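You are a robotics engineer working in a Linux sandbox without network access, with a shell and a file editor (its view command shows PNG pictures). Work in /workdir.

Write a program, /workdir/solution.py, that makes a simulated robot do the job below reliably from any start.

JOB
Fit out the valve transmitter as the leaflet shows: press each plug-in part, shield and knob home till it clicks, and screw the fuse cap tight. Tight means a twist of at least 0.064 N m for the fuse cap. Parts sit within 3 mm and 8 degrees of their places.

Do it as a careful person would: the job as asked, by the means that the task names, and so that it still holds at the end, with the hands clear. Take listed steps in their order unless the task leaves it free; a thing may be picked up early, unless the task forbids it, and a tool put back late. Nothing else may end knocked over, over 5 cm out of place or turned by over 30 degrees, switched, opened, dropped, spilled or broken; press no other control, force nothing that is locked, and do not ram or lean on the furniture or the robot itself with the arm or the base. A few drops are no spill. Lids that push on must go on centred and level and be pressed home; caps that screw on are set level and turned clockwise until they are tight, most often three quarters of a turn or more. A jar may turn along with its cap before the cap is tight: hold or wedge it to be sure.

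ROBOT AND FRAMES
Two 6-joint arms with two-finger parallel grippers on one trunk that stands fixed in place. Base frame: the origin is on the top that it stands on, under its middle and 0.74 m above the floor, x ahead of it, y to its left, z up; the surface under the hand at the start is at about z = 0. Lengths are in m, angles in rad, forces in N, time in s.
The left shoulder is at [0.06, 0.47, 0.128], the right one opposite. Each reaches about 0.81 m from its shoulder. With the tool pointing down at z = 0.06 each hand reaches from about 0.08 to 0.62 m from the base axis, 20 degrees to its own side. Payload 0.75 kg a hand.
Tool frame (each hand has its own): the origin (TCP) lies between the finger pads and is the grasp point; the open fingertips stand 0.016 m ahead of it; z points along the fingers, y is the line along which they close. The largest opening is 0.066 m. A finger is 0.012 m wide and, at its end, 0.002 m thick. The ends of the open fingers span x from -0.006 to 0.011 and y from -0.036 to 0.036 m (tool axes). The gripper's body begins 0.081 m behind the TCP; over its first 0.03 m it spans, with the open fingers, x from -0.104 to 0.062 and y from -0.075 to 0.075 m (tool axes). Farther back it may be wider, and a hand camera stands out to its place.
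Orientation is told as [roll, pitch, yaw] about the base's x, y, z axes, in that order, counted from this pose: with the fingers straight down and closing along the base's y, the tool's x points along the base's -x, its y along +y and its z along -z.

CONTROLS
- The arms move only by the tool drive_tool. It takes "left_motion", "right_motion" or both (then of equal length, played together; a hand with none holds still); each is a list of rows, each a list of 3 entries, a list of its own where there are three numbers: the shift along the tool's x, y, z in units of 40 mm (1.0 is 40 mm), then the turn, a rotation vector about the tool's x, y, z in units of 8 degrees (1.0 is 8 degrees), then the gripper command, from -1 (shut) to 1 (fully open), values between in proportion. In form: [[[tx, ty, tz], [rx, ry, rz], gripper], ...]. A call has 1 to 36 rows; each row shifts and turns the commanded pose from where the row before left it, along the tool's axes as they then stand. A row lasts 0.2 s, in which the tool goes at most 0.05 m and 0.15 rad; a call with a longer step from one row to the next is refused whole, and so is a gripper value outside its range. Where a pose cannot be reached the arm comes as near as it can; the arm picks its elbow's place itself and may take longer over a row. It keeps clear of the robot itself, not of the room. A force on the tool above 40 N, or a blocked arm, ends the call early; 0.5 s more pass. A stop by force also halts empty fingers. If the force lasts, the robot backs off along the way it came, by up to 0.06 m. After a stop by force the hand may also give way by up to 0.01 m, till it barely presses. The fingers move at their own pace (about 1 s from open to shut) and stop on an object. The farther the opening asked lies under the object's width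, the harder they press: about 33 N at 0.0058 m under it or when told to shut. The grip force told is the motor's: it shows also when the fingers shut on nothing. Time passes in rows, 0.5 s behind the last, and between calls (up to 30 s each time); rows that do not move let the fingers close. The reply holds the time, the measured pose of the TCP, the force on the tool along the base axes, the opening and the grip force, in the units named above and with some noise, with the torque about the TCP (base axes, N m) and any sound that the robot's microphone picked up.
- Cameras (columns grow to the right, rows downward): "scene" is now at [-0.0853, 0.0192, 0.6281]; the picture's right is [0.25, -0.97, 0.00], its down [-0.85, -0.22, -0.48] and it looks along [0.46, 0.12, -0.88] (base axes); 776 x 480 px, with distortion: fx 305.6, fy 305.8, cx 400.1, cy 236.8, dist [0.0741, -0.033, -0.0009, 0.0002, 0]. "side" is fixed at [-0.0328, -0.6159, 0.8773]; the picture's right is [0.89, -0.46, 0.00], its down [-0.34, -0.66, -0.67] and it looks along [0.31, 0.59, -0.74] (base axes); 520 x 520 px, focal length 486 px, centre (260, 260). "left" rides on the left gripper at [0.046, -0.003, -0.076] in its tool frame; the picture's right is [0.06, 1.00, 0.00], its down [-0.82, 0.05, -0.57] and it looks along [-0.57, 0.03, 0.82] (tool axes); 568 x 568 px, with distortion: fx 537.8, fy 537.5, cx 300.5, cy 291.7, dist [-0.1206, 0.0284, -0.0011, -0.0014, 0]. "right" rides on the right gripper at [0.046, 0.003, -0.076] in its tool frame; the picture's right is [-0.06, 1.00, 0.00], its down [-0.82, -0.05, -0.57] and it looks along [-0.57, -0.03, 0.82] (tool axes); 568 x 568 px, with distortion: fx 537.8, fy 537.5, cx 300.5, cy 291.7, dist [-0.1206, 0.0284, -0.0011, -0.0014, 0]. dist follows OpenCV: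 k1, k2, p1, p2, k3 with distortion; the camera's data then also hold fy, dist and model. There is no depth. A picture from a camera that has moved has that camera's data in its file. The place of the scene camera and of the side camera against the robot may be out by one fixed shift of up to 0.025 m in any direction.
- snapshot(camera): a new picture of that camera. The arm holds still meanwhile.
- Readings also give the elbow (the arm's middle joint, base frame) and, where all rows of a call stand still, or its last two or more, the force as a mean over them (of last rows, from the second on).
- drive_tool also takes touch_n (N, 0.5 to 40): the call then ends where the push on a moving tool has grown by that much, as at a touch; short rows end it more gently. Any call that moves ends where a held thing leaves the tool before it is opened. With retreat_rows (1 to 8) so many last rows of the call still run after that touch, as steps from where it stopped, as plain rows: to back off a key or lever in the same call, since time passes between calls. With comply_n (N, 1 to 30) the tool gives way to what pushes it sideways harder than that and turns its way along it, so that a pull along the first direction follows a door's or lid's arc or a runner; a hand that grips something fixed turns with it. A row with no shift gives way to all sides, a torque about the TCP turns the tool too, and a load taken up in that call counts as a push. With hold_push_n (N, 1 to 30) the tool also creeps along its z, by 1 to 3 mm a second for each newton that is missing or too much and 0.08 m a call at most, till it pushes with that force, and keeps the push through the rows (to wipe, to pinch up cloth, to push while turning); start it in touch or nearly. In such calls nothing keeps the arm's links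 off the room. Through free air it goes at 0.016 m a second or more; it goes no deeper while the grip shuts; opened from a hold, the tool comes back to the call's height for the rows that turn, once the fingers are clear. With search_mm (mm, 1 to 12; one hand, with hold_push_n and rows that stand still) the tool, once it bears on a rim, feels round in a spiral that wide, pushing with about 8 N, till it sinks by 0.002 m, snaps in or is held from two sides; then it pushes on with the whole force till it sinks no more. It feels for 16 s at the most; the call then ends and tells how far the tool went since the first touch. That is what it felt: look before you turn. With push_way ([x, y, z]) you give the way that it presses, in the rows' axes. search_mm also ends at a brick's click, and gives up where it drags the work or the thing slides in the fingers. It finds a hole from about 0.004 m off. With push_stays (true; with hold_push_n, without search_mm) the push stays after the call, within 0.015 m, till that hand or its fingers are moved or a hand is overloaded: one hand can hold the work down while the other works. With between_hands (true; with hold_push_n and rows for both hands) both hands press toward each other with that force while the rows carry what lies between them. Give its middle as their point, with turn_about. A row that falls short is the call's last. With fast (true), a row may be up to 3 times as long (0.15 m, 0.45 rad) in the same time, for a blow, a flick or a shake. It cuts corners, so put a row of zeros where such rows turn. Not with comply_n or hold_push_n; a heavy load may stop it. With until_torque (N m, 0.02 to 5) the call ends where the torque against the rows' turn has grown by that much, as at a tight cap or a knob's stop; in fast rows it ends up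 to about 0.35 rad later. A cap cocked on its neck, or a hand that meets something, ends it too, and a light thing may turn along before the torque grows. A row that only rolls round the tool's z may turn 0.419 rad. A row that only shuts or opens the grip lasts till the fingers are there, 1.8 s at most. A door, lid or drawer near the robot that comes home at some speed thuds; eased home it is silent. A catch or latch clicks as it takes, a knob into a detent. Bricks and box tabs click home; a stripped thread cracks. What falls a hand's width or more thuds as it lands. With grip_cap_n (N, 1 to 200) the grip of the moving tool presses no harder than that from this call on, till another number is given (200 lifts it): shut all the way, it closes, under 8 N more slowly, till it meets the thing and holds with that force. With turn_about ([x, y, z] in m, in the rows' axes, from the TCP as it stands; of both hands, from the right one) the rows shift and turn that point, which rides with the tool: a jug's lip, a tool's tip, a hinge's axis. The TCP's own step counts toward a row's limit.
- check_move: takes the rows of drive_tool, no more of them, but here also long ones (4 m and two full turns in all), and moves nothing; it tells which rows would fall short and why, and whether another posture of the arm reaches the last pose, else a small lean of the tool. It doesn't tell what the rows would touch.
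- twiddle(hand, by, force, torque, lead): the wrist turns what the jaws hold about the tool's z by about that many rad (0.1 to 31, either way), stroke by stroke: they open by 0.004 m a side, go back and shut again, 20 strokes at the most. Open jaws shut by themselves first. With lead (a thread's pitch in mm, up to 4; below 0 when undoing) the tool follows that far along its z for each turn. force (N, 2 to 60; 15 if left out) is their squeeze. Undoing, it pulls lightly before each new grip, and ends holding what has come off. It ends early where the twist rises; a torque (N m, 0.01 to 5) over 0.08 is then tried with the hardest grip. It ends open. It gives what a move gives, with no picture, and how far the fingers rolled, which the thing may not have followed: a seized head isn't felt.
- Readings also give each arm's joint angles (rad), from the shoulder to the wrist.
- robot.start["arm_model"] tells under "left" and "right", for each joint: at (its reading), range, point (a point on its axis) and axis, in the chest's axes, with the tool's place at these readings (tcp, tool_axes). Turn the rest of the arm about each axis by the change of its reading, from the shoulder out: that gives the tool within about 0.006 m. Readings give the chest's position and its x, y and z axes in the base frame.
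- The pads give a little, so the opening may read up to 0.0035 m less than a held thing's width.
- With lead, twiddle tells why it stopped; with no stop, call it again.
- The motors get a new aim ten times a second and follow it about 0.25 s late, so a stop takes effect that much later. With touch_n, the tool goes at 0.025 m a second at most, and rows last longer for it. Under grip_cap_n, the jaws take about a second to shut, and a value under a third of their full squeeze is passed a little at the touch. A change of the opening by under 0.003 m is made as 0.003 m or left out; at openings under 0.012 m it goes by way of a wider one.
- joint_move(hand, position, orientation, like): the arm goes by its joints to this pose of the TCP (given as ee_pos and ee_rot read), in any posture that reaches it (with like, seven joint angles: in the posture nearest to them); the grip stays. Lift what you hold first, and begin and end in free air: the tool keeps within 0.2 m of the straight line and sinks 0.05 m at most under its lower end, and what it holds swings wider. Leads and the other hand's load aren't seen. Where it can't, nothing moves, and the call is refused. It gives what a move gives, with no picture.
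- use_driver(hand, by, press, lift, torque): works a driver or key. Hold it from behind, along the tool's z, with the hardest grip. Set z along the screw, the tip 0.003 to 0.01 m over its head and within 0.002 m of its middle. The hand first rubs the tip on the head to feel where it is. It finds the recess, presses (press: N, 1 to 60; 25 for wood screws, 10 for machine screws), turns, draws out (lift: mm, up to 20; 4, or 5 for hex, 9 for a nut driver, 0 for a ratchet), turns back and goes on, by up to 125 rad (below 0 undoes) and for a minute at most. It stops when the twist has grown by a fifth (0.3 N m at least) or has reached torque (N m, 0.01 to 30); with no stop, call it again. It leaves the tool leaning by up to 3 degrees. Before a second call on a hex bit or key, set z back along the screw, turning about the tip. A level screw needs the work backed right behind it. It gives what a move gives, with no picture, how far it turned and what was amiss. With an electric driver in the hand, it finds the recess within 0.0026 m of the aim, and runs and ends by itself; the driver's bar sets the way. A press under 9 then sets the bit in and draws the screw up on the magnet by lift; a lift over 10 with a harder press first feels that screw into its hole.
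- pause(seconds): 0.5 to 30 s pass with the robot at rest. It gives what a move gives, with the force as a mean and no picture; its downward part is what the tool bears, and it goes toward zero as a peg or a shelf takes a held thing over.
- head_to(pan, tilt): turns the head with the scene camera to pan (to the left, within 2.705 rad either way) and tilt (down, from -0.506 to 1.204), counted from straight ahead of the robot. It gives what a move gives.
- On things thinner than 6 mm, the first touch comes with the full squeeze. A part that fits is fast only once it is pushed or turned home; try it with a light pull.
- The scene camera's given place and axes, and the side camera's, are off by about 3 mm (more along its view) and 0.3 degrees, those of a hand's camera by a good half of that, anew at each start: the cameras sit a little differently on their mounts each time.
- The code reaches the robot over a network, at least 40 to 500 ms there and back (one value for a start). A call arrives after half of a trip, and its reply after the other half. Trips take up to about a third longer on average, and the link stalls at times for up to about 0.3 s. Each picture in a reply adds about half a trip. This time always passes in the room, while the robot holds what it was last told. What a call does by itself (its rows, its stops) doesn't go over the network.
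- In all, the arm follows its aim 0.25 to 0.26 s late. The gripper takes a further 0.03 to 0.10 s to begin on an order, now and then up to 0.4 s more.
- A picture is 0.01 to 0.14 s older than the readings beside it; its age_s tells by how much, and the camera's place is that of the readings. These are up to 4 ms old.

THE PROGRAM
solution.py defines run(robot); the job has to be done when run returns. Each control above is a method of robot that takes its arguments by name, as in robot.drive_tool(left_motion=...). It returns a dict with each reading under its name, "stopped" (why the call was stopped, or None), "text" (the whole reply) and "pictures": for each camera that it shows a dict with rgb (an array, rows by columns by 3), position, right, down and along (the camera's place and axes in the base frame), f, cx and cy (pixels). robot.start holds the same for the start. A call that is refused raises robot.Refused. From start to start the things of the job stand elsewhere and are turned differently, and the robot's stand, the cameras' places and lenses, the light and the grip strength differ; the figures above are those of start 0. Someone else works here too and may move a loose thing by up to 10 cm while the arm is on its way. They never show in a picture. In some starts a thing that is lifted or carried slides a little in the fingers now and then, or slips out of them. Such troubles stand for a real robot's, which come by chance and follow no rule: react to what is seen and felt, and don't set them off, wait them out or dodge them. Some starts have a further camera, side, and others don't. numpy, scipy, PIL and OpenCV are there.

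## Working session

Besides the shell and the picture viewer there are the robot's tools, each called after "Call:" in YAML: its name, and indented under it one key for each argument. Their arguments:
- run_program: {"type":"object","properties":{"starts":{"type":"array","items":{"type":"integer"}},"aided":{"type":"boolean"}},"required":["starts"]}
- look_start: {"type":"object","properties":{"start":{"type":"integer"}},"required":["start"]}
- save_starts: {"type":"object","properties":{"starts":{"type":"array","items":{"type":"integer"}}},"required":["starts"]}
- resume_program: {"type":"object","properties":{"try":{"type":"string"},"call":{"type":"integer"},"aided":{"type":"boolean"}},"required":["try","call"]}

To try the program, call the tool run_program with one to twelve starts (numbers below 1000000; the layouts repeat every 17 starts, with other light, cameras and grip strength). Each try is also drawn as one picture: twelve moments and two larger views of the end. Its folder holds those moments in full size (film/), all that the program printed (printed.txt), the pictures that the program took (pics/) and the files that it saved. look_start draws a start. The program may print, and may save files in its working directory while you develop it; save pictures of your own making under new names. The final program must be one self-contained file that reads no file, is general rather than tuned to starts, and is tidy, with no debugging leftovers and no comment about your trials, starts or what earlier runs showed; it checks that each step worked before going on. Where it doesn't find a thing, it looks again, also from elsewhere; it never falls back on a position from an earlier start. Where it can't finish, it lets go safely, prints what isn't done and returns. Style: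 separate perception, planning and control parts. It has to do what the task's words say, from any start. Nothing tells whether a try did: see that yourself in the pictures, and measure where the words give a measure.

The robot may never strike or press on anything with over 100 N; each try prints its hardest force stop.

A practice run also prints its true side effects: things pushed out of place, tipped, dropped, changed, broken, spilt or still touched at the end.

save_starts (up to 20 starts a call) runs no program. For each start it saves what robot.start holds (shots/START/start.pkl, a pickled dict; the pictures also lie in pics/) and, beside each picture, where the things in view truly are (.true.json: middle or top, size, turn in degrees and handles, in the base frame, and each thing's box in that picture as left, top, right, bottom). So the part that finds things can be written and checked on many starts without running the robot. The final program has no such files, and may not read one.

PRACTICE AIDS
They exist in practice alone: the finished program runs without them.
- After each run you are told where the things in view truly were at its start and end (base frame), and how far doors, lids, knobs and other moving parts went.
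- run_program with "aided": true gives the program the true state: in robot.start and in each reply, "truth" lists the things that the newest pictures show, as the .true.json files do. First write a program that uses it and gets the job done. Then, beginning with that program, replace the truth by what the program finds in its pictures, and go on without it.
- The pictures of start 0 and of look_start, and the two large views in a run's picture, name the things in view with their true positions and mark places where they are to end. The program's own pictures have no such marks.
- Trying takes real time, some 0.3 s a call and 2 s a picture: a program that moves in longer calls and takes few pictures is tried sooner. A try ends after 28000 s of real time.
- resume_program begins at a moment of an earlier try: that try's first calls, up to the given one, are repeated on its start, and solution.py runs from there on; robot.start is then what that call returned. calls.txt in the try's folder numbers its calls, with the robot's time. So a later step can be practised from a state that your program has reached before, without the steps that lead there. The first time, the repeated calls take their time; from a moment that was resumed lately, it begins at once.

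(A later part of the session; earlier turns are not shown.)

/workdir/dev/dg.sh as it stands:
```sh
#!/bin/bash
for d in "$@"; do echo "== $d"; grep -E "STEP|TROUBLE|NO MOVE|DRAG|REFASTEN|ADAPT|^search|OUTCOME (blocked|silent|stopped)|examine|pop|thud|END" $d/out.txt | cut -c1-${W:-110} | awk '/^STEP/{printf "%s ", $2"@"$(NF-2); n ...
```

Call:
run_program:
  starts: [103,105,106,107,109,110,111,112]
  aided: true

```text
start 103: the program ran to its end; ended at 3103 s after 1378 calls; force stops 0; side effects: none; picture: runs/042_start103/film.png
truly, at the start (base frame, m): anode cooler middle [0.155, 0.091, 0.009], turned -124.0 degrees; anode cooler middle [0.297, 0.44, 0.009], turned -73.0 degrees; cartridge fuse middle [0.255, -0.497, 0.019], turned -92.0 degrees; output valve middle [0.492, 0.13, 0.018], turned 34.0 degrees; output valve middle [0.482, 0.279, 0.018], turned 102.0 degrees; tank coil middle [0.202, 0.315, 0.015], turned 167.0 degrees; antenna relay middle [0.49, 0.058, 0.014], turned -40.0 degrees; small valve middle [0.474, -0.471, 0.01], turned 149.0 degrees; valve shield middle [0.496, -0.022, 0.016], turned -171.0 degrees; small valve middle [0.418, -0.315, 0.01], turned 175.0 degrees; valve shield middle [0.152, -0.092, 0.016], turned 117.0 degrees; small valve middle [0.176, -0.195, 0.01], turned 161.0 degrees; valve shield middle [0.507, -0.292, 0.016], turned 82.0 degrees; red crystal middle [0.297, -0.502, 0.005], turned 8.0 degrees; yellow crystal middle [0.189, -0.468, 0.005], turned 82.0 degrees; blue crystal middle [0.167, -0.315, 0.005], turned -92.0 degrees
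truly, at the end (base frame, m): anode cooler middle [0.404, -0.058, 0.153], turned -49.0 degrees; anode cooler middle [0.404, 0.008, 0.153], turned 4.0 degrees; cartridge fuse middle [0.336, 0.114, 0.069], turned 106.0 degrees; output valve middle [0.404, 0.008, 0.102], turned 79.0 degrees; output valve middle [0.404, -0.058, 0.102], turned 124.0 degrees; tank coil middle [0.404, -0.124, 0.084], turned 97.0 degrees; antenna relay middle [0.336, 0.062, 0.072], turned 180.0 degrees; small valve middle [0.342, 0.008, 0.077], turned -123.0 degrees; valve shield middle [0.342, 0.008, 0.08], turned 61.0 degrees; small valve middle [0.342, -0.05, 0.077], turned -138.0 degrees; valve shield middle [0.342, -0.05, 0.08], turned 90.0 degrees; small valve middle [0.342, -0.108, 0.077], turned -73.0 degrees; valve shield middle [0.342, -0.108, 0.08], turned -135.0 degrees; red crystal middle [0.286, 0.108, 0.064], turned 90.0 degrees; yellow crystal middle [0.286, 0.058, 0.064], turned -89.0 degrees; blue crystal middle [0.286, 0.008, 0.064], turned -90.0 degrees

start 105: the program ran to its end; ended at 2598 s after 1136 calls; force stops 0; side effects: none; picture: runs/042_start105/film.png
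truly, at the start (base frame, m): anode cooler middle [0.185, 0.23, 0.009], turned 105.0 degrees; anode cooler middle [0.54, 0.455, 0.009], turned 179.0 degrees; cartridge fuse middle [0.1, -0.244, 0.019], turned 165.0 degrees; output valve middle [0.495, 0.184, 0.018], turned -11.0 degrees; output valve middle [0.15, 0.076, 0.018], turned -19.0 degrees; tank coil middle [0.255, 0.367, 0.015], turned 96.0 degrees; antenna relay middle [0.178, 0.357, 0.014], turned 62.0 degrees; small valve middle [0.142, -0.182, 0.01], turned 17.0 degrees; valve shield middle [0.392, -0.276, 0.016], turned -13.0 degrees; small valve middle [0.388, -0.458, 0.01], turned 111.0 degrees; valve shield middle [0.524, -0.362, 0.016], turned -126.0 degrees; small valve middle [0.296, -0.448, 0.01], turned 66.0 degrees; valve shield middle [0.409, -0.204, 0.016], turned 81.0 degrees; red crystal middle [0.505, -0.015, 0.005], turned 18.0 degrees; yellow crystal middle [0.507, -0.135, 0.005], turned -31.0 degrees; blue crystal middle [0.399, -0.403, 0.005], turned -7.0 degrees
truly, at the end (base frame, m): anode cooler middle [0.404, 0.008, 0.153], turned 159.0 degrees; anode cooler middle [0.404, -0.058, 0.153], turned 61.0 degrees; cartridge fuse middle [0.336, 0.114, 0.069], turned 89.0 degrees; output valve middle [0.404, 0.008, 0.102], turned 56.0 degrees; output valve middle [0.404, -0.058, 0.102], turned -101.0 degrees; tank coil middle [0.404, -0.124, 0.084], turned 71.0 degrees; antenna relay middle [0.336, 0.062, 0.072], turned -180.0 degrees; small valve middle [0.342, -0.108, 0.077], turned -94.0 degrees; valve shield middle [0.342, 0.008, 0.08], turned -140.0 degrees; small valve middle [0.342, -0.05, 0.077], turned -138.0 degrees; valve shield middle [0.342, -0.05, 0.08], turned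 -144.0 degrees; small valve middle [0.342, 0.008, 0.077], turned -139.0 degrees; valve shield middle [0.342, -0.108, 0.08], turned -160.0 degrees; red crystal middle [0.286, 0.108, 0.064], turned 90.0 degrees; yellow crystal middle [0.286, 0.058, 0.064], turned -90.0 degrees; blue crystal middle [0.286, 0.008, 0.064], turned 90.0 degrees

start 106: the program ran to its end; ended at 2471 s after 1150 calls; force stops 1, the hardest at 40 N; side effects: none; picture: runs/042_start106/film.png
truly, at the start (base frame, m): anode cooler middle [0.388, 0.265, 0.009], turned -55.0 degrees; anode cooler middle [0.123, 0.346, 0.009], turned 68.0 degrees; cartridge fuse middle [0.2, -0.262, 0.019], turned -118.0 degrees; output valve middle [0.454, 0.239, 0.018], turned 2.0 degrees; output valve middle [0.478, 0.356, 0.018], turned -37.0 degrees; tank coil middle [0.443, 0.053, 0.015], turned -178.0 degrees; antenna relay middle [0.138, 0.214, 0.014], turned -97.0 degrees; small valve middle [0.347, -0.143, 0.01], turned 2.0 degrees; valve shield middle [0.453, -0.038, 0.016], turned -93.0 degrees; small valve middle [0.279, -0.334, 0.011], turned 100.0 degrees; valve shield middle [0.366, -0.3, 0.016], turned -140.0 degrees; small valve middle [0.441, -0.199, 0.01], turned 89.0 degrees; valve shield middle [0.475, -0.417, 0.016], turned -76.0 degrees; red crystal middle [0.146, -0.085, 0.005], turned -175.0 degrees; yellow crystal middle [0.417, -0.409, 0.005], turned 6.0 degrees; blue crystal middle [0.455, -0.108, 0.005], turned -54.0 degrees
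truly, at the end (base frame, m): anode cooler middle [0.354, 0.058, 0.153], turned 19.0 degrees; anode cooler middle [0.354, -0.008, 0.153], turned -143.0 degrees; cartridge fuse middle [0.286, 0.164, 0.069], turned 136.0 degrees; output valve middle [0.354, 0.058, 0.102], turned 26.0 degrees; output valve middle [0.354, -0.008, 0.102], turned 28.0 degrees; tank coil middle [0.354, -0.074, 0.084], turned 65.0 degrees; antenna relay middle [0.286, 0.112, 0.072], turned 90.0 degrees; small valve middle [0.292, 0.0, 0.077], turned -94.0 degrees; valve shield middle [0.292, 0.058, 0.08], turned -126.0 degrees; small valve middle [0.292, -0.058, 0.077], turned 27.0 degrees; valve shield middle [0.292, 0.0, 0.08], turned -78.0 degrees; small valve middle [0.292, 0.058, 0.077], turned -124.0 degrees; valve shield middle [0.292, -0.058, 0.08], turned -132.0 degrees; red crystal middle [0.236, 0.158, 0.064], turned -89.0 degrees; yellow crystal middle [0.236, 0.108, 0.064], turned -90.0 degrees; blue crystal middle [0.236, 0.058, 0.064], turned -90.0 degrees

start 107: the program ran to its end; ended at 2430 s after 1072 calls; force stops 0; side effects: none; picture: runs/042_start107/film.png
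truly, at the start (base frame, m): anode cooler middle [0.131, 0.15, 0.009], turned -34.0 degrees; anode cooler middle [0.02, 0.346, 0.009], turned -140.0 degrees; cartridge fuse middle [0.432, -0.273, 0.019], turned -145.0 degrees; output valve middle [0.14, 0.211, 0.019], turned 82.0 degrees; output valve middle [0.235, 0.477, 0.018], turned -127.0 degrees; tank coil middle [0.564, 0.348, 0.015], turned 7.0 degrees; antenna relay middle [0.435, 0.085, 0.014], turned -169.0 degrees; small valve middle [0.41, -0.321, 0.01], turned 101.0 degrees; valve shield middle [0.381, -0.21, 0.016], turned -71.0 degrees; small valve middle [0.327, -0.353, 0.01], turned -175.0 degrees; valve shield middle [0.27, -0.343, 0.016], turned -101.0 degrees; small valve middle [0.279, -0.442, 0.01], turned -85.0 degrees; valve shield middle [0.392, -0.414, 0.016], turned -6.0 degrees; red crystal middle [0.136, -0.349, 0.005], turned -173.0 degrees; yellow crystal middle [0.151, -0.214, 0.005], turned -137.0 degrees; blue crystal middle [0.343, -0.272, 0.005], turned -104.0 degrees
truly, at the end (base frame, m): anode cooler middle [0.354, -0.008, 0.153], turned 26.0 degrees; anode cooler middle [0.354, 0.058, 0.153], turned -91.0 degrees; cartridge fuse middle [0.286, 0.164, 0.069], turned -160.0 degrees; output valve middle [0.354, -0.008, 0.102], turned 76.0 degrees; output valve middle [0.354, 0.058, 0.102], turned 56.0 degrees; tank coil middle [0.354, -0.074, 0.084], turned 86.0 degrees; antenna relay middle [0.286, 0.112, 0.072], turned 180.0 degrees; small valve middle [0.292, 0.0, 0.077], turned -95.0 degrees; valve shield middle [0.292, 0.058, 0.08], turned -151.0 degrees; small valve middle [0.292, -0.058, 0.077], turned -79.0 degrees; valve shield middle [0.292, 0.0, 0.08],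 turned -102.0 degrees; small valve middle [0.292, 0.058, 0.077], turned -109.0 degrees; valve shield middle [0.292, -0.058, 0.08], turned -134.0 degrees; red crystal middle [0.236, 0.158, 0.064], turned -90.0 degrees; yellow crystal middle [0.236, 0.108, 0.064], turned -90.0 degrees; blue crystal middle [0.236, 0.058, 0.064], turned -90.0 degrees

start 109: the program ran to its end; ended at 2429 s after 1142 calls; force stops 1, the hardest at 41 N; side effects: none; picture: runs/042_start109/film.png
truly, at the start (base frame, m): anode cooler middle [0.193, 0.178, 0.009], turned -111.0 degrees; anode cooler middle [0.593, 0.359, 0.009], turned -121.0 degrees; cartridge fuse middle [0.262, -0.468, 0.019], turned 165.0 degrees; output valve middle [0.488, 0.125, 0.018], turned -31.0 degrees; output valve middle [0.179, 0.001, 0.018], turned 17.0 degrees; tank coil middle [0.131, 0.261, 0.015], turned -173.0 degrees; antenna relay middle [0.516, 0.402, 0.014], turned 135.0 degrees; small valve middle [0.494, -0.251, 0.01], turned -154.0 degrees; valve shield middle [0.425, -0.234, 0.016], turned -110.0 degrees; small valve middle [0.53, -0.342, 0.01], turned 113.0 degrees; valve shield middle [0.147, -0.296, 0.016], turned 89.0 degrees; small valve middle [0.344, -0.432, 0.01], turned 2.0 degrees; valve shield middle [0.491, -0.108, 0.016], turned 57.0 degrees; red crystal middle [0.384, -0.357, 0.005], turned -50.0 degrees; yellow crystal middle [0.143, -0.193, 0.005], turned -105.0 degrees; blue crystal middle [0.464, -0.451, 0.005], turned 93.0 degrees
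truly, at the end (base frame, m): anode cooler middle [0.404, -0.058, 0.153], turned -48.0 degrees; anode cooler middle [0.404, 0.008, 0.153], turned -137.0 degrees; cartridge fuse middle [0.336, 0.114, 0.069], turned -15.0 degrees; output valve middle [0.404, 0.008, 0.102], turned 75.0 degrees; output valve middle [0.404, -0.058, 0.102], turned -124.0 degrees; tank coil middle [0.404, -0.124, 0.084], turned 93.0 degrees; antenna relay middle [0.336, 0.062, 0.072], turned 180.0 degrees; small valve middle [0.342, -0.108, 0.077], turned -81.0 degrees; valve shield middle [0.342, 0.008, 0.08], turned -122.0 degrees; small valve middle [0.342, -0.05, 0.077], turned -138.0 degrees; valve shield middle [0.342, -0.05, 0.08], turned -115.0 degrees; small valve middle [0.342, 0.008, 0.077], turned -138.0 degrees; valve shield middle [0.342, -0.108, 0.08], turned -91.0 degrees; red crystal middle [0.286, 0.108, 0.064], turned 90.0 degrees; yellow crystal middle [0.286, 0.058, 0.064], turned -90.0 degrees; blue crystal middle [0.286, 0.008, 0.064], turned -90.0 degrees

start 110: the program ran to its end; ended at 2188 s after 1028 calls; force stops 0; side effects: none; picture: runs/042_start110/film.png
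truly, at the start (base frame, m): anode cooler middle [0.431, 0.451, 0.009], turned -179.0 degrees; anode cooler middle [0.463, 0.225, 0.009], turned 109.0 degrees; cartridge fuse middle [0.149, -0.264, 0.019], turned 62.0 degrees; output valve middle [0.208, 0.362, 0.018], turned -1.0 degrees; output valve middle [0.44, 0.355, 0.018], turned -86.0 degrees; tank coil middle [0.554, 0.259, 0.015], turned -180.0 degrees; antenna relay middle [0.315, 0.378, 0.014], turned 41.0 degrees; small valve middle [0.344, -0.419, 0.01], turned 74.0 degrees; valve shield middle [0.119, -0.141, 0.016], turned -75.0 degrees; small valve middle [0.474, -0.412, 0.01], turned 149.0 degrees; valve shield middle [0.561, -0.43, 0.016], turned -12.0 degrees; small valve middle [0.486, -0.514, 0.01], turned -114.0 degrees; valve shield middle [0.541, -0.34, 0.016], turned 171.0 degrees; red crystal middle [0.227, -0.258, 0.005], turned -39.0 degrees; yellow crystal middle [0.225, -0.331, 0.005], turned -31.0 degrees; blue crystal middle [0.237, -0.52, 0.005], turned 142.0 degrees
truly, at the end (base frame, m): anode cooler middle [0.404, -0.058, 0.153], turned 44.0 degrees; anode cooler middle [0.404, 0.008, 0.153], turned 64.0 degrees; cartridge fuse middle [0.336, 0.114, 0.069], turned -27.0 degrees; output valve middle [0.404, -0.058, 0.102], turned 101.0 degrees; output valve middle [0.404, 0.008, 0.102], turned 109.0 degrees; tank coil middle [0.404, -0.124, 0.084], turned 164.0 degrees; antenna relay middle [0.336, 0.062, 0.072], turned 180.0 degrees; valve shield middle [0.342, 0.008, 0.08], turned -137.0 degrees; small valve middle [0.342, 0.008, 0.077], turned -124.0 degrees; valve shield middle [0.342, -0.05, 0.08], turned -115.0 degrees; small valve middle [0.342, -0.05, 0.077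], turned -139.0 degrees; valve shield middle [0.342, -0.108, 0.08], turned -163.0 degrees; red crystal middle [0.286, 0.108, 0.064], turned -90.0 degrees; yellow crystal middle [0.286, 0.058, 0.064], turned -90.0 degrees; blue crystal middle [0.286, 0.008, 0.064], turned -90.0 degrees; fuse cap middle [0.336, 0.114, 0.081], turned 47.0 degrees

start 111: the program ran to its end; ended at 2080 s after 994 calls; force stops 0; side effects: none; picture: runs/042_start111/film.png
truly, at the start (base frame, m): anode cooler middle [0.148, 0.187, 0.009], turned 37.0 degrees; anode cooler middle [0.214, 0.499, 0.009], turned 12.0 degrees; cartridge fuse middle [0.454, -0.398, 0.019], turned 154.0 degrees; output valve middle [0.482, 0.327, 0.018], turned 130.0 degrees; output valve middle [0.428, 0.449, 0.018], turned -161.0 degrees; tank coil middle [0.399, 0.28, 0.015], turned -75.0 degrees; antenna relay middle [0.076, 0.206, 0.014], turned 138.0 degrees; small valve middle [0.098, -0.167, 0.01], turned 6.0 degrees; valve shield middle [0.299, -0.47, 0.016], turned 70.0 degrees; small valve middle [0.476, -0.342, 0.01], turned -26.0 degrees; valve shield middle [0.144, -0.079, 0.016], turned 104.0 degrees; small valve middle [0.408, -0.33, 0.01], turned -169.0 degrees; valve shield middle [0.042, -0.315, 0.016], turned -17.0 degrees; red crystal middle [0.429, -0.141, 0.005], turned 168.0 degrees; yellow crystal middle [0.413, -0.236, 0.005], turned -93.0 degrees; blue crystal middle [0.364, -0.162, 0.005], turned 8.0 degrees
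truly, at the end (base frame, m): anode cooler middle [0.354, 0.058, 0.153], turned 127.0 degrees; anode cooler middle [0.354, -0.009, 0.153], turned 102.0 degrees; cartridge fuse middle [0.286, 0.163, 0.069], turned 138.0 degrees; output valve middle [0.354, 0.058, 0.102], turned 27.0 degrees; output valve middle [0.354, -0.008, 0.102], turned 27.0 degrees; tank coil middle [0.354, -0.074, 0.084], turned 65.0 degrees; antenna relay middle [0.286, 0.112, 0.072], turned 180.0 degrees; small valve middle [0.292, -0.058, 0.077], turned -101.0 degrees; valve shield middle [0.292, 0.058, 0.08], turned -120.0 degrees; small valve middle [0.292, 0.058, 0.077], turned -124.0 degrees; valve shield middle [0.292, 0.0, 0.08], turned -116.0 degrees; small valve middle [0.292, 0.0, 0.077], turned -94.0 degrees; valve shield middle [0.292, -0.058, 0.08], turned -72.0 degrees; red crystal middle [0.236, 0.158, 0.064], turned -90.0 degrees; yellow crystal middle [0.236, 0.108, 0.064], turned -90.0 degrees; blue crystal middle [0.236, 0.058, 0.064], turned -90.0 degrees

start 112: the program ran to its end; ended at 2043 s after 711 calls; force stops 0; side effects: none; picture: runs/042_start112/film.png
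truly, at the start (base frame, m): anode cooler middle [0.133, -0.024, 0.009], turned 167.0 degrees; anode cooler middle [0.152, 0.366, 0.009], turned -40.0 degrees; cartridge fuse middle [0.215, -0.114, 0.019], turned -46.0 degrees; output valve middle [0.516, 0.473, 0.018], turned 106.0 degrees; output valve middle [0.145, 0.192, 0.018], turned -78.0 degrees; tank coil middle [0.35, 0.496, 0.015], turned 91.0 degrees; antenna relay middle [0.468, 0.289, 0.014], turned -103.0 degrees; small valve middle [0.613, -0.218, 0.01], turned -22.0 degrees; valve shield middle [0.499, -0.195, 0.016], turned -140.0 degrees; small valve middle [0.493, -0.287, 0.01], turned -18.0 degrees; valve shield middle [0.163, -0.347, 0.016], turned -136.0 degrees; small valve middle [0.479, -0.027, 0.01], turned 151.0 degrees; valve shield middle [0.213, -0.429, 0.016], turned -157.0 degrees; red crystal middle [0.212, -0.275, 0.005], turned 41.0 degrees; yellow crystal middle [0.468, -0.415, 0.005], turned -30.0 degrees; blue crystal middle [0.268, -0.488, 0.005], turned 73.0 degrees
truly, at the end (base frame, m): anode cooler middle [0.404, -0.058, 0.153], turned 75.0 degrees; anode cooler middle [0.404, 0.008, 0.153], turned 87.0 degrees; cartridge fuse middle [0.215, -0.114, 0.019], turned -46.0 degrees; output valve middle [0.404, -0.058, 0.102], turned 116.0 degrees; output valve middle [0.404, 0.008, 0.102], turned 56.0 degrees; tank coil middle [0.404, -0.124, 0.084], turned 96.0 degrees; antenna relay middle [0.468, 0.289, 0.014], turned -103.0 degrees; small valve middle [0.342, -0.05, 0.077], turned -138.0 degrees; valve shield middle [0.499, -0.195, 0.016], turned -140.0 degrees; small valve middle [0.342, 0.008, 0.077], turned -138.0 degrees; valve shield middle [0.163, -0.347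, 0.016], turned -136.0 degrees; small valve middle [0.478, -0.01, 0.01], turned -54.0 degrees; valve shield middle [0.213, -0.429, 0.016], turned -157.0 degrees; red crystal middle [0.212, -0.275, 0.005], turned 41.0 degrees; yellow crystal middle [0.468, -0.415, 0.005], turned -30.0 degrees; blue crystal middle [0.268, -0.488, 0.005], turned 73.0 degrees
Stopped: the small valve could not be fitted.
Not done: small valve, shield, shield, shield, relay, fuse, fuse cap, red crystal, yellow crystal, blue crystal, knob, knob
```

```bash
cd /workdir; W=100 dev/dg.sh runs/042_start* | sed 's/  */ /g' | grep -v "^ examine shield\|^ examine.*crystal\|ADAPT" | cut -c1-200
```

```text
== runs/042_start103
search None 51 {} [('output valve', 'lying', 1.03), ('output valve', 'lying', 0.92), ('coil', 'lying
0@#119 TROUBLE the coil has been moved
1@#163 2@#194 3@#248 examine cooler 0.578 3
 HEARD pop
4@#281 OUTCOME blocked [398.3 9.7 144.5]
 OUTCOME blocked [398.3 9.7 144.5]
 OUTCOME blocked [398.3 9.7 144.5]
 OUTCOME blocked [398.3 9.7 144.5]
 OUTCOME blocked [398.3 9.7 144.5]
 OUTCOME blocked [398.3 9.7 144.5]
TROUBLE the cooler does not go in
 examine cooler 0.846 2
 OUTCOME blocked [398.3 9.7 144.5]
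 OUTCOME blocked [398.3 9.7 144.5]
 OUTCOME blocked [398.3 9.7 144.5]
 OUTCOME blocked [398.3 9.7 144.5]
 OUTCOME blocked [398.3 9.7 144.5]
 OUTCOME blocked [398.3 9.7 144.5]
TROUBLE the cooler does not go in
 examine cooler 0.706 2
5@#482 6@#518 OUTCOME blocked [336.4 -48.4 56.5]
 OUTCOME blocked [336.4 -48.4 56.5]
7@#571 8@#602 examine shield 1.265 2
 OUTCOME silent [336.3 9.6 50. ]
9@#672 examine shield 0.873 2
 OUTCOME silent [336.3 9.6 50. ]
10@#759 examine shield 0.857 2
TROUBLE the fingers do not get down to the shield
TROUBLE the fingers do not get down to the shield
DRAG shield right [ 12.2 -29.6 0. ] [[-82.1 -56. 11.5 49.8]
11@#869 TROUBLE the fingers do not get down to the relay
TROUBLE the fingers do not get down to the relay
DRAG relay right [12.2 29.6 0. ] [[-58.2 78.9 19.7 50.4]
 examine relay 0.972 2
12@#958 13@#989 14@#1134 15@#1182 16@#1231 examine blue crystal 0.958 2
 OUTCOME blocked [280.3 9.5 54. ]
17@#1317 18@#1347 END #1378 3102.5 rss 349 cpu 554
== runs/042_start105
search None 52 {} [('output valve', 'lying', 0.99), ('output valve', 'lying', 0.93), ('coil', 'lying
0@#118 TROUBLE the coil has been moved
1@#162 2@#196 3@#271 HEARD pop
 OUTCOME blocked [401.2 -60.7 144.5]
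4@#306 examine cooler 1.118 3
 examine cooler 0.76 3
 examine cooler 1.046 2
5@#346 examine small valve 1.014 2
6@#382 7@#413 8@#444 examine shield 1.262 2
TROUBLE the shield has slipped out of the fingers
search [ 0.5 -0.3 0.1] 4 {} [('shield', 'lying', 1.0), ('shield', 'lying', 1.0), ('relay', 'lying',
9@#524 10@#560 11@#617 examine relay 0.75 2
 examine relay 0.811 2
 OUTCOME blocked [333.5 59.5 57. ]
12@#692 13@#721 14@#865 15@#916 examine yellow crystal 0.938 2
16@#972 examine blue crystal 1.027 2
 OUTCOME blocked [283.4 5.7 54. ]
 OUTCOME blocked [283.4 5.7 54. ]
 OUTCOME blocked [283.4 5.7 54. ]
17@#1070 18@#1101 END #1136 2597.7 rss 352 cpu 416
== runs/042_start106
search None 48 {} [('output valve', 'lying', 0.99), ('output valve', 'lying', 0.83), ('coil', 'lying
0@#109 1@#161 2@#190 3@#243 4@#270 5@#294 6@#327 7@#381 DRAG small valve right [ 12.2 -29.6 0. ] [[-98.8 -9.8 11.9 27.6]
 examine small valve 1.102 2
8@#422 examine shield 1.26 2
 OUTCOME silent [292.4 57.8 50. ]
 OUTCOME silent [286.5 111.8 57. ]
 examine relay 0.051 3
search [0.3 0.1 0.1] 4 {'relay': 1} [('fuse cap', 'standing', 0.84), ('knob', 'standing', 1.18), ('k
 examine relay 0.775 4
12@#723 13@#751 14@#890 15@#965 16@#1017 17@#1092 18@#1122 END #1150 2471.0 rss 663 cpu 505
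== runs/042_start107
search None 47 {} [('output valve', 'lying', 1.01), ('output valve', 'lying', 0.95), ('coil', 'lying
0@#107 examine coil 1.048 2
3@#226 4@#253 DRAG cooler left [-22.6 -22.6 0. ] [[ 4.6 70.7 -70.6 2. ]
 examine cooler 0.692 2
5@#294 6@#325 7@#355 8@#387 examine shield 1.271 2
 OUTCOME silent [290.1 57.2 50. ]
9@#459 OUTCOME silent [290.1 57.2 50. ]
10@#517 11@#554 examine relay 0.872 2
17@#1014 18@#1040 END #1072 2430.2 rss 683 cpu 458
== runs/042_start109
search None 51 {} [('output valve', 'lying', 1.09), ('output valve', 'lying', 1.02), ('coil', 'lying
0@#119 1@#147 2@#179 3@#238 HEARD pop
4@#265 5@#291 examine small valve 1.136 2
6@#326 7@#358 8@#388 examine shield 1.157 2
9@#437 10@#471 TROUBLE the fingers do not get down to the shield
 OUTCOME silent [ 338.8 -107. 50. ]
11@#527 OUTCOME blocked [333.1 63. 57. ]
12@#571 13@#600 14@#747 OUTCOME blocked [283.1 109.1 54. ]
 OUTCOME blocked [283.1 109.1 54. ]
 OUTCOME blocked [283.1 109.1 54. ]
 OUTCOME blocked [283.1 109.1 54. ]
 OUTCOME blocked [283.1 109.1 54. ]
 OUTCOME silent [283.1 109.1 54. ]
TROUBLE the fingers do not get down to the red crystal
15@#949 16@#1023 examine blue crystal 0.988 2
17@#1074 OUTCOME blocked [280.9 -58.9 55.6]
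18@#1110 END #1142 2429.1 rss 356 cpu 428
== runs/042_start110
search None 52 {} [('output valve', 'lying', 1.08), ('output valve', 'lying', 0.83), ('coil', 'lying
 OUTCOME blocked [ 403.4 -125.8 57. ]
 OUTCOME blocked [ 403.4 -125.8 57. ]
6@#335 7@#366 8@#395 examine shield 1.292 2
 OUTCOME silent [341.8 6.4 50. ]
14@#770 15@#842 16@#915 examine blue crystal 1.099 2
17@#968 18@#998 END #1028 2188.2 rss 345 cpu 377
== runs/042_start111
search None 48 {} [('output valve', 'lying', 1.1), ('output valve', 'lying', 1.03), ('coil', 'lying'
0@#110 examine coil 1.124 2
1@#163 2@#195 3@#225 4@#252 5@#276 6@#310 7@#340 8@#370 examine shield 1.279 2
9@#418 10@#478 11@#519 OUTCOME blocked [282.5 112. 57. ]
12@#587 13@#618 14@#757 examine red crystal 0.956 2
15@#837 16@#887 17@#939 18@#966 END #994 2080.2 rss 681 cpu 384
== runs/042_start112
 examine relay 0.858 2
search None 54 {} [('output valve', 'lying', 0.93), ('output valve', 'lying', 0.92), ('coil', 'lying
0@#126 examine coil 1.066 2
1@#159 2@#188 3@#241 4@#266 examine cooler 0.809 3
 OUTCOME blocked [401.3 10.2 144.5]
 OUTCOME blocked [401.3 10.2 144.5]
 OUTCOME blocked [401.3 10.2 144.5]
 OUTCOME blocked [401.3 10.2 144.5]
 OUTCOME blocked [401.3 10.2 144.5]
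 OUTCOME blocked [401.3 10.2 144.5]
TROUBLE the cooler does not go in
 examine cooler 0.754 2
7@#489 NO MOVE
 examine relay 0.883 2
search None 36 {} [('shield', 'lying', 1.18), ('shield', 'lying', 1.11), ('shield', 'lying', 1.11), 
DRAG small valve right [ 0. 32. 0.] [[-79.5 -57.1 -20.4 46.7]
 examine small valve 0.967 1
DRAG small valve right [ 0. 32. 0.] [[-83.6 -54.2 8.2 49.1]
 examine small valve 0.852 1
DRAG small valve left [ -0. -32. 0.] [[ 96.6 21.6 -14.1 47.7]
 examine small valve 0.0 0
 examine small valve 0.0 0
search [ 0.5 -0. 0. ] 3 {'small valve': 1} [('shield', 'lying', 1.18), ('shield', 'lying', 1.11), 
 examine small valve 0.809 1
search [ 0.5 -0. 0. ] 3 {} [('shield', 'lying', 1.18), ('shield', 'lying', 1.11), ('shield', 'lyin
NO MOVE
 examine relay 0.782 2
 examine small valve 0.902 1
search None 36 {} [('shield', 'lying', 1.17), ('shield', 'lying', 1.12), ('shield', 'lying', 1.1), (
NO MOVE
END #711 2042.5 rss 695 cpu 455
```

```bash
cd /workdir && cat src/p_routes.py
```

```text
# ======================================================================
# Planning: which part to move, with which hand, and where to
# ======================================================================

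PARKED = {"left": np.array([0.0, -0.35, 1.55, 0, 1.7, 0]), "right": np.array([-0.3, -0.35, 1.55, 0, 1.7, 0])}
MOVE_COST = 7.0
AWKWARD, TOO_AWKWARD = 9.0, 14.0
NUDGE_LENGTH, MOST_NUDGES, TIGHT_PUSH = 0.032, 7, 20.0
STANDS_ALONE = ("shield", "cooler", "fuse cap", "knob")


@dataclass
class Move:
    """One part taken up by one arm and put down again; cost is that of its whole way to its seat."""
    part: Part
    side: str
    grasp: np.ndarray
    width: float
    start: Stance
    place: Place
    end: Stance
    cost: float
    pick_cost: float


@dataclass
class Nudge:
    """One part pushed along the table by the shut fingertips, or by one of the open fingers."""
    part: Part
    side: str
    tool: np.ndarray
    opening: float
    run: np.ndarray
    cost: float


class Planner:
    def __init__(self, bench):
        self.bench = bench
        self.open_seats = leaflet_steps()
        self.setbacks = []      # (side, tool pose) pairs at which something went wrong
        self.nudges = Counter()

    def spaces(self, without=(), filled=()):
        """Each arm's free space, leaving out some parts, and as it will be once some seats are filled."""
        calibration = self.bench.calibration
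        solids = self.bench.solids(without)
        solids += [solid for seat in filled for solid in part_solids(KINDS[seat.kind], seat.pose(self.bench.chassis))]
        return [FreeSpace(calibration.kinematics[side], calibration.offsets[side], 0.0, solids, PARKED[OTHER_SIDE[side]])
                for side in SIDES]

    def accesses(self, spaces, kind, place):
        return [Access(space, kind, place, grasps_of(kind.name), self.setbacks) for space in spaces]

    def seat_place(self, seat):
        lowest = seat.depth + 0.002 if KINDS[seat.kind].pins or seat.kind == "fuse" else 0.002
        return Place(seat.pose(self.bench.chassis), "fitted", seat.lift, lowest, seat=seat)

    def present_place(self, part):
        if part.seat:
            return replace(self.seat_place(part.seat), pose=part.pose, slant=0.3)
        return Place(part.pose, part.posture, 0.016 * (part.posture == "racked"), slant=0.55)

    def free_spots(self, part, count=9):
        """Well spread spots on the table with room all round."""
        bench = self.bench
        points = bench.open_table(0.02)
        solids = bench.solids([part]) + STAND_SOLIDS
        room = np.min([solid.distance(points) for solid in solids], axis=0) - (part.kind.height / 2 + part.kind.pins) * MM
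        reach = np.min([np.linalg.norm((points - SHOULDER[side])[:, :2], axis=1) for side in SIDES], axis=0)
        merit = np.minimum(room, 0.05) - 0.1 * np.abs(reach - 0.33)
        merit[(room < 0.015) | (reach < 0.2) | (points[:, X] < 0.1) | (np.abs(points[:, Y]) > 0.53)] = -1
        spots = []
        while len(spots) < count and merit.max() > -1:
            spots.append(points[merit.argmax()] * (1, 1, 0))
            merit[np.linalg.norm((points - spots[-1])[:, :2], axis=1) < 0.11] = -1
        return spots

    def resting_places(self, part):
        """Where a part can be put down to be taken up in another way."""
        kind, bench, places = part.kind, self.bench, []
        for spot in self.free_spots(part):
            places += [Place(shift(*spot) @ spin(Z, turn) @ resting_pose(kind, "lying"), "lying", cost=0.5)
                       for turn in np.arange(12) * 30 * DEG]
            if kind.name in STANDS_ALONE:
                places.append(Place(shift(*spot), "standing", cost=0.5))
        others = [other for other in bench.parts if other is not part]
        for x, y, rim in RACK_HOLES.get(kind.name, ()):
            pose = bench.chassis @ shift(x * MM, y * MM, (RACK_FLOOR + kind.pins) * MM)
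            if all(other.solids()[0].distance(pose[:3, 3]) > max(kind.half) * MM + 0.008 for other in others):
                depth = (rim - RACK_FLOOR) * MM
                turns = [0] if kind.is_round else np.arange(0, 360 / len(like_turns(kind)), 15) * DEG
                places += [Place(pose @ spin(Z, turn), "racked", depth, depth + (2 - kind.pins) * MM, 4.0) for turn in turns]
        return places

    def route(self, part, seat, places=(), filled=None):
        """The first move on the best way to a seat, if need be by way of the places; None if there is no way.

        With `filled`, the seats that will be taken by then, the part only goes to one of the places for now.
        """
        kind, grasps, spaces = part.kind, grasps_of(part.kind.name), self.spaces([part])
        goal = self.seat_place(seat)
        source = self.accesses(spaces, kind, self.present_place(part))
        stops = [self.accesses(spaces if filled is None else self.spaces([part], filled), kind, goal)]
        stops += [self.accesses(spaces, kind, place) for place in places]
        places = [goal, *places]
        for own, final in zip(source, stops[0]):
            own.check(np.isfinite(final.costs) if len(places) == 1 else None)
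            final.check(np.isfinite(own.costs) if len(places) == 1 else None)
        taking = np.array([access.costs for access in source]) + grasps.costs + MOVE_COST
        while True:
            at = np.array([[access.costs for access in stop] for stop in stops])
            extra = np.array([place.cost for place in places])
            onward = np.r_[0, np.full(len(places) - 1, np.inf)]
            putting = at + np.where(np.arange(len(places))[:, None, None] == 0, grasps.press_costs, 0)
            for _ in range(3):
                holding = (putting + onward[:, None, None]).min(0)
                onward[1:] = ((at + grasps.costs + holding).min((1, 2)) + MOVE_COST + extra)[1:]
            ending = putting + onward[:, None, None]
            first = taking + ending[(filled is not None):].min(0, initial=np.inf)
            if not np.isfinite(first.min()):
                return None
            arm, grasp = np.unravel_index(first.argmin(), first.shape)
            legs = [((filled is not None) + ending[(filled is not None):, arm, grasp].argmin(), arm, grasp)]
            used = [stops[legs[0][0]][arm]]
            while legs[-1][0] != 0 and len(legs) < 5:
                stop = legs[-1][0]
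                next_arm, next_grasp = np.unravel_index((at[stop] + grasps.costs + ending.min(0)).argmin(), first.shape)
                legs.append((ending[:, next_arm, next_grasp].argmin(), next_arm, next_grasp))
                used += [stops[stop][next_arm], stops[legs[-1][0]][next_arm]]
            unchecked = [access for access in used if not access.checked]
            if not unchecked:
                return Move(part, SIDES[arm], grasps.poses[grasp], grasps.widths[grasp], source[arm].stance(grasp),
                            places[legs[0][0]], used[0].stance(grasp), first.min(), taking[arm, grasp] - MOVE_COST)
            for access in set(unchecked):
                access.check()

    def redirect(self, move, grasp, places):
        """The move as it has to be if the part is really held in this grasp, to the best of the places; or None."""
        grasps = Grasps(grasp[None], np.array([move.width]), np.zeros(1), np.zeros(1))
        space = self.spaces([move.part])[SIDES.index(move.side)]
        options = [(Access(space, move.part.kind, place, grasps, self.setbacks), place) for place in places]
        for access, _ in options:
            access.check()
        options = [(access, place) for access, place in options if np.isfinite(access.costs[0])]
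        if not options:
            return None
        access, place = min(options, key=lambda option: option[0].costs[0] + option[1].cost)
        return replace(move, grasp=grasp, place=place, end=access.stance(0))

    def way_to_table(self, move, grasp):
        """As redirect, to anywhere on the table, and from as little above it as will do."""
        places = [place for place in self.resting_places(move.part) if place.posture != "racked"]
        raised = ([replace(place, pose=shift(z=drop) @ place.pose, slant=0.3) for place in places]
                  for drop in (0, 0.004, 0.01, 0.02))
        return next(filter(None, (self.redirect(move, grasp, choice) for choice in raised)), None)

    def pick_cost(self, part, without=(), filled=(), moved=(0, 0, 0)):
        """How awkward it is at best to take a part up, if need be once it is moved by so much."""
        place = replace(self.present_place(part), pose=shift(*moved) @ self.present_place(part).pose)
        accesses = self.accesses(self.spaces([part, *without], filled), part.kind, place)
        for access in accesses:
            access.check()
        return min((access.costs + access.grasps.costs).min() for access in accesses)

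    def pressing(self, part):
        """The side and the tool pose for pressing on top of a part; None if neither arm gets there."""
        presses = presses_of(part.kind)
        accesses = [Access(space, part.kind, Place(part.pose, part.posture), presses) for space in self.spaces([part])]
        for access in accesses:
            access.check()
        costs = np.array([access.costs + presses.costs for access in accesses])
        arm, press = np.unravel_index(costs.argmin(), costs.shape)
        if not np.isfinite(costs.min()):
            return None
        return SIDES[arm], accesses[arm].stance(press).pose @ presses.poses[press]

    def seats_for(self, part):
        """The open seats at which a part is to be tried next."""
        seats = [seat for seat in self.open_seats if seat.kind == part.kind.name]
        if part.kind.name not in PAIRED:
            return seats[:1]
        return [seat for seat in seats if part.misfits[seat] == min(part.misfits[other] for other in seats)]

    def put_aside(self, part):
        """A move that takes a part to somewhere from where it can be fitted when its turn comes."""
        turn = [seat.kind for seat in self.open_seats].index(part.kind.name)
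        return self.route(part, self.open_seats[turn], self.resting_places(part), self.open_seats[:turn])

    def push_costs(self, spaces, tools, run, opening):
        """How badly it suits to set the fingers down at each of the tool poses and push; above TIGHT_PUSH if not at all."""
        before, after = spaces
        gaps, guard_gaps = np.full(len(tools), 0.003), np.full(len(tools), 0.009)
        for space, step in ((before, 0 * UP), (after, run), (before, 0.015 * UP), (before, 0.03 * UP), (after, run + 0.03 * UP)):
            left = np.flatnonzero(gaps > -0.006)
            q = space.kinematics.joints(shift(*step) @ tools[left])
            gaps[left] = np.min([gaps[left], space.clearance(q, opening), space.joint_room(q) / 12], axis=0)
            guard_gaps[left] = np.minimum(guard_gaps[left], space.guard_gap(np.nan_to_num(q)))
        costs = 6 - 700 * gaps - 400 * guard_gaps + 0.5 * tools[:, Z, Z] + setback_costs(before.side, tools, self.setbacks)
        return costs + TIGHT_PUSH * (gaps < LEAST_GAP)

    def ways_to_push(self, part, run):
        """For each arm and fingertip, the best way to push a part by this much that a narrowing search finds."""
        random, (least, most) = np.random.default_rng(0), TOUCH_RANGE
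        for spaces, aside in itertools.product(zip(self.spaces(), self.spaces([part])), (0, -1, 1)):
            choices, opening = random.uniform(least, most, (4000, 6)), abs(aside) * FULL_OPENING
            for spread in (0.12, 0.07, 0.04, 0.02):
                tools = touches_of(part, run, choices, aside)
                costs = self.push_costs(spaces, tools, run, opening) + choices[:, :3] ** 2 @ (3, 1e4, 8)
                best = np.argsort(costs)[:16]
                choices = np.clip(random.normal(np.repeat(choices[best], 30, 0), spread * np.minimum(most - least, 2)), least, most)
            if costs.min() < TIGHT_PUSH:
                yield Nudge(part, spaces[0].side, tools[best[0]], opening, run, costs.min())

    def nudge(self, part):
        """A way to push a part to where it is easier to take up; None if there is none."""
        self.nudges[part.kind.name] += 1
        if part.posture == "racked" or self.nudges[part.kind.name] > MOST_NUDGES:
            return None
        runs = NUDGE_LENGTH * spin(Z, np.arange(16) * np.pi / 8)[:, :3, X]
        balls, solids = part_balls(part.kind, part.pose), self.bench.solids([part]) + STAND_SOLIDS
        now, soon, then = (gap_to_solids(balls[:, :3] + share * runs[:, None], balls[:, 3], solids, np.ones(16))
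                           for share in (0, 0.3, 1))
        outlooks = {index: min(self.pick_cost(part, moved=0.8 * runs[index]), 2 * TOO_AWKWARD) / 3 - 30 * (soon + then)[index]
                    for index in np.flatnonzero(np.minimum(soon, then) > np.minimum(now, 0.004) - 0.001)}
        best, least = None, np.inf
        for index in sorted(outlooks, key=outlooks.get):
            for nudge in self.ways_to_push(part, runs[index]) if outlooks[index] + 1.5 < least else ():
                if outlooks[index] + nudge.cost < least:
                    best, least = nudge, outlooks[index] + nudge.cost
        return best

    def make_room(self, part):
        """A move that takes away a neighbour which keeps the hand from a part, or else a nudge of the part itself."""
        others = [other for other in self.bench.loose_parts() if other is not part]
        others.sort(key=lambda other: other.solids()[0].distance(part.middle))
        count = next((count for count in range(4) if self.pick_cost(part, others[:count]) < TOO_AWKWARD), None)
        if count == 0:
            return None
        return next(filter(None, map(self.put_aside, others[:count or 0][::-1])), None) or self.nudge(part)

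    def rescue(self, move):
        """A move that takes a part away before the given move would shut it in."""
        for part in self.bench.loose_parts():
            if part is not move.part and np.linalg.norm((part.middle - move.end.pose[:3, 3])[:2]) < 0.2:
                later = self.pick_cost(part, [move.part], [move.place.seat])
                if later > AWKWARD and self.pick_cost(part) < later - 3:
                    rescue = self.put_aside(part)
                    if rescue:
                        return rescue
        return None

    def next_move(self):
        """The next move towards the leaflet's first open step; None if there is none."""
        for part in self.bench.loose_parts():
            if part.seat or self.bench.is_on_deck(part):
                return self.put_aside(part)
        parts = [part for part in self.bench.loose_parts() if part.kind.name == self.open_seats[0].kind]
        pairs = [(part, self.seats_for(part)[0]) for part in parts]
        moves = [self.route(part, seat) for part, seat in pairs]
        if min((move.cost for move in moves if move), default=np.inf) > 2 * MOVE_COST + AWKWARD:
            moves = [self.route(part, seat, self.resting_places(part)) for part, seat in pairs]
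        move = min(filter(None, moves), key=lambda candidate: candidate.cost, default=None)
        if move is None or move.pick_cost > TOO_AWKWARD:
            return next(filter(None, map(self.make_room, parts)), move)
        return move.place.seat and self.rescue(move) or move
```

```bash
cd /workdir && grep -E "^MOVE|^STEP|TROUBLE|DRAG|NO MOVE" runs/042_start112/out.txt | sed 's/  */ /g' | cut -c1-170; grep -E "^MOVE|^STEP|TROUBLE|DRAG|NO MOVE" runs/035_start27/out.txt | sed 's/  */ /g' | cut -c1-170 | head -24
```

```text
STEP 0 coil #126 clicks 0
MOVE #130 t=409.0 coil lying [343.4 495. 15. ] left tau -55 [-6. 0. 48.] -> fitted [ 402.8 -121.8 57. ] cost 10.744 47.0 47.0 cpu 89
STEP 1 output valve #159 clicks 0
MOVE #159 t=487.5 output valve lying [512.6 480.6 16.2] left tau -65 [-6. 0. 64.2] -> fitted [402. -55.8 59. ] cost 11.534 52.0 52.0 cpu 101
STEP 2 output valve #188 clicks 0
MOVE #188 t=555.4 output valve lying [136.3 191.1 15.8] left tau -110 [-7. 0. 54.6] -> lying [366.3 513.4 18. ] cost 21.145 52.0 52.0 cpu 111
MOVE #210 t=608.7 output valve lying [391.1 471.9 18. ] left tau 40 [ 6. 0. 64.2] -> fitted [401.3 10.2 59. ] cost 10.636 52.0 52.0 cpu 119
STEP 3 cooler #241 clicks 0
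MOVE #241 t=675.2 cooler standing [130.4 -25. 9.3] right tau -30 [ 1. 0. 23.] -> fitted [402. -55.8 144.5] cost 11.771 41.8 41.8 cpu 135
STEP 4 cooler #266 clicks 0
MOVE #266 t=744.4 cooler standing [146. 367.4 9. ] left tau 30 [ 4. 0. 20.5] -> fitted [401.3 10.2 144.5] cost 11.752 41.8 41.8 cpu 145
MOVE #274 t=770.1 cooler upside down [145.7 367. 9.4] left tau -140 [-8. 0. 0.5] -> lying [475.5 400.9 13. ] cost 23.92 41.8 41.8 cpu 160
MOVE #297 t=828.6 cooler lying [471.3 392.9 13. ] left tau 60 [10. 0. 18.] -> fitted [401.3 10.2 144.5] cost 11.774 41.8 41.8 cpu 165
TROUBLE the cooler does not go in
MOVE #375 t=996.9 cooler lying [470. 393. 12.6] left tau -60 [-7. 0. 23.] -> fitted [401.3 10.2 144.5] cost 11.721 41.8 41.8 cpu 186
STEP 5 small valve #400 clicks 0
MOVE #400 t=1054.3 small valve lying [ 495.4 -280.5 10. ] right tau 60 [10. 0. 30.9] -> fitted [339.3 9.5 56.5] cost 12.747 37.0 37.0 cpu 195
STEP 6 small valve #432 clicks 0
MOVE #432 t=1130.1 small valve lying [ 614.7 -210.8 9.9] right tau 120 [ 8. 0. 21.4] -> lying [ 441.1 -531.2 10.5] cost 21.788 37.0 37.0 cpu 208
MOVE #455 t=1191.4 small valve lying [ 441. -506.9 10.5] right tau 55 [10. 0. 30.9] -> fitted [339.9 -48.5 56.5] cost 11.32 37.0 37.0 cpu 217
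STEP 7 small valve #489 clicks 0
NO MOVE
DRAG small valve right [ 0. 32. 0.] [[-79.5 -57.1 -20.4 46.7]
DRAG small valve right [ 0. 32. 0.] [[-83.6 -54.2 8.2 49.1]
DRAG small valve left [ -0. -32. 0.] [[ 96.6 21.6 -14.1 47.7]
NO MOVE
NO MOVE
STEP 0 coil #119 clicks 0
MOVE #123 t=352.2 coil lying [341.3 494.7 14.8] left tau -55 [-5. 0. 42.] -> fitted [ 402.5 -120.4 57. ] cost 10.776 47.0 47.0 cpu 71
STEP 1 output valve #152 clicks 0
MOVE #152 t=412.9 small valve lying [475.5 -24.7 10.4] right tau 65 [11. 0. 2.3] -> lying [ 441.4 -482.1 10.5] cost 34.049 26.0 37.0 cpu 84
MOVE #176 t=474.1 output valve lying [511.8 480.8 16.8] left tau -60 [-1. 0. 54.6] -> fitted [401.7 -54.4 59. ] cost 11.447 52.0 52.0 cpu 92
STEP 2 output valve #207 clicks 0
MOVE #207 t=532.6 output valve lying [135.5 191.2 16.6] left tau 105 [ 1. 0. 54.6] -> lying [413.1 494.7 18. ] cost 21.075 52.0 52.0 cpu 102
MOVE #231 t=581.5 output valve lying [388.8 454.3 18. ] left tau -65 [-10. 0. 73.7] -> fitted [400.9 11.6 59. ] cost 12.393 52.0 52.0 cpu 110
MOVE #234 t=590.4 output valve lying [387.6 460.6 17.6] left tau -65 [-10. 0. 73.7] -> fitted [400.9 11.6 59. ] cost 12.469 52.0 52.0 cpu 112
STEP 3 cooler #265 clicks 0
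MOVE #265 t=640.9 cooler standing [130.6 -24.2 9.5] right tau -30 [ 1. 0. 23.] -> fitted [401.7 -54.4 144.5] cost 11.772 41.8 41.8 cpu 121
STEP 4 cooler #295 clicks 0
MOVE #295 t=702.8 cooler standing [144.8 367. 9.2] left tau 35 [ 5. 0. 20.5] -> fitted [400.9 11.6 144.5] cost 11.596 41.8 41.8 cpu 126
STEP 5 small valve #321 clicks 0
MOVE #321 t=750.5 small valve lying [ 440.5 -505.7 10.5] right tau 40 [10. 0. 30.9] -> fitted [338.9 10.8 56.5] cost 11.547 37.0 37.0 cpu 132
STEP 6 small valve #353 clicks 0
MOVE #353 t=812.1 small valve lying [ 495.2 -279.4 10.7] right tau 55 [10. 0. 30.9] -> fitted [339.6 -47.2 56.5] cost 12.608 37.0 37.0 cpu 139
STEP 7 small valve #404 clicks 0
MOVE #404 t=915.3 small valve lying [ 614.3 -209.1 10. ] right tau 120 [ 8. 0. 21.4] -> lying [ 441.4 -529.8 10.5] cost 21.288 37.0 37.0 cpu 151
MOVE #426 t=957.6 small valve lying [ 441. -505.3 10.5] right tau 60 [11. 0. 30.9] -> fitted [ 340.3 -105.2 56.5] cost 10.819 37.0 37.0 cpu 157
STEP 8 shield #455 clicks 0
MOVE #468 t=1046.6 shield lying [ 498.2 -189.8 15.9] right tau 35 [ 9. 0. 41.6] -> fitted [338.9 10.8 50. ] cost 13.438 47.0 47.0 cpu 166
STEP 9 shield #502 clicks 0
MOVE #502 t=1111.0 shield lying [ 163.7 -346.7 15.5] right tau 115 [ 6. 0. 29.6] -> lying [ 441.4 -535.7 15.5] cost 21.289 47.0 47.0 cpu 186
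```

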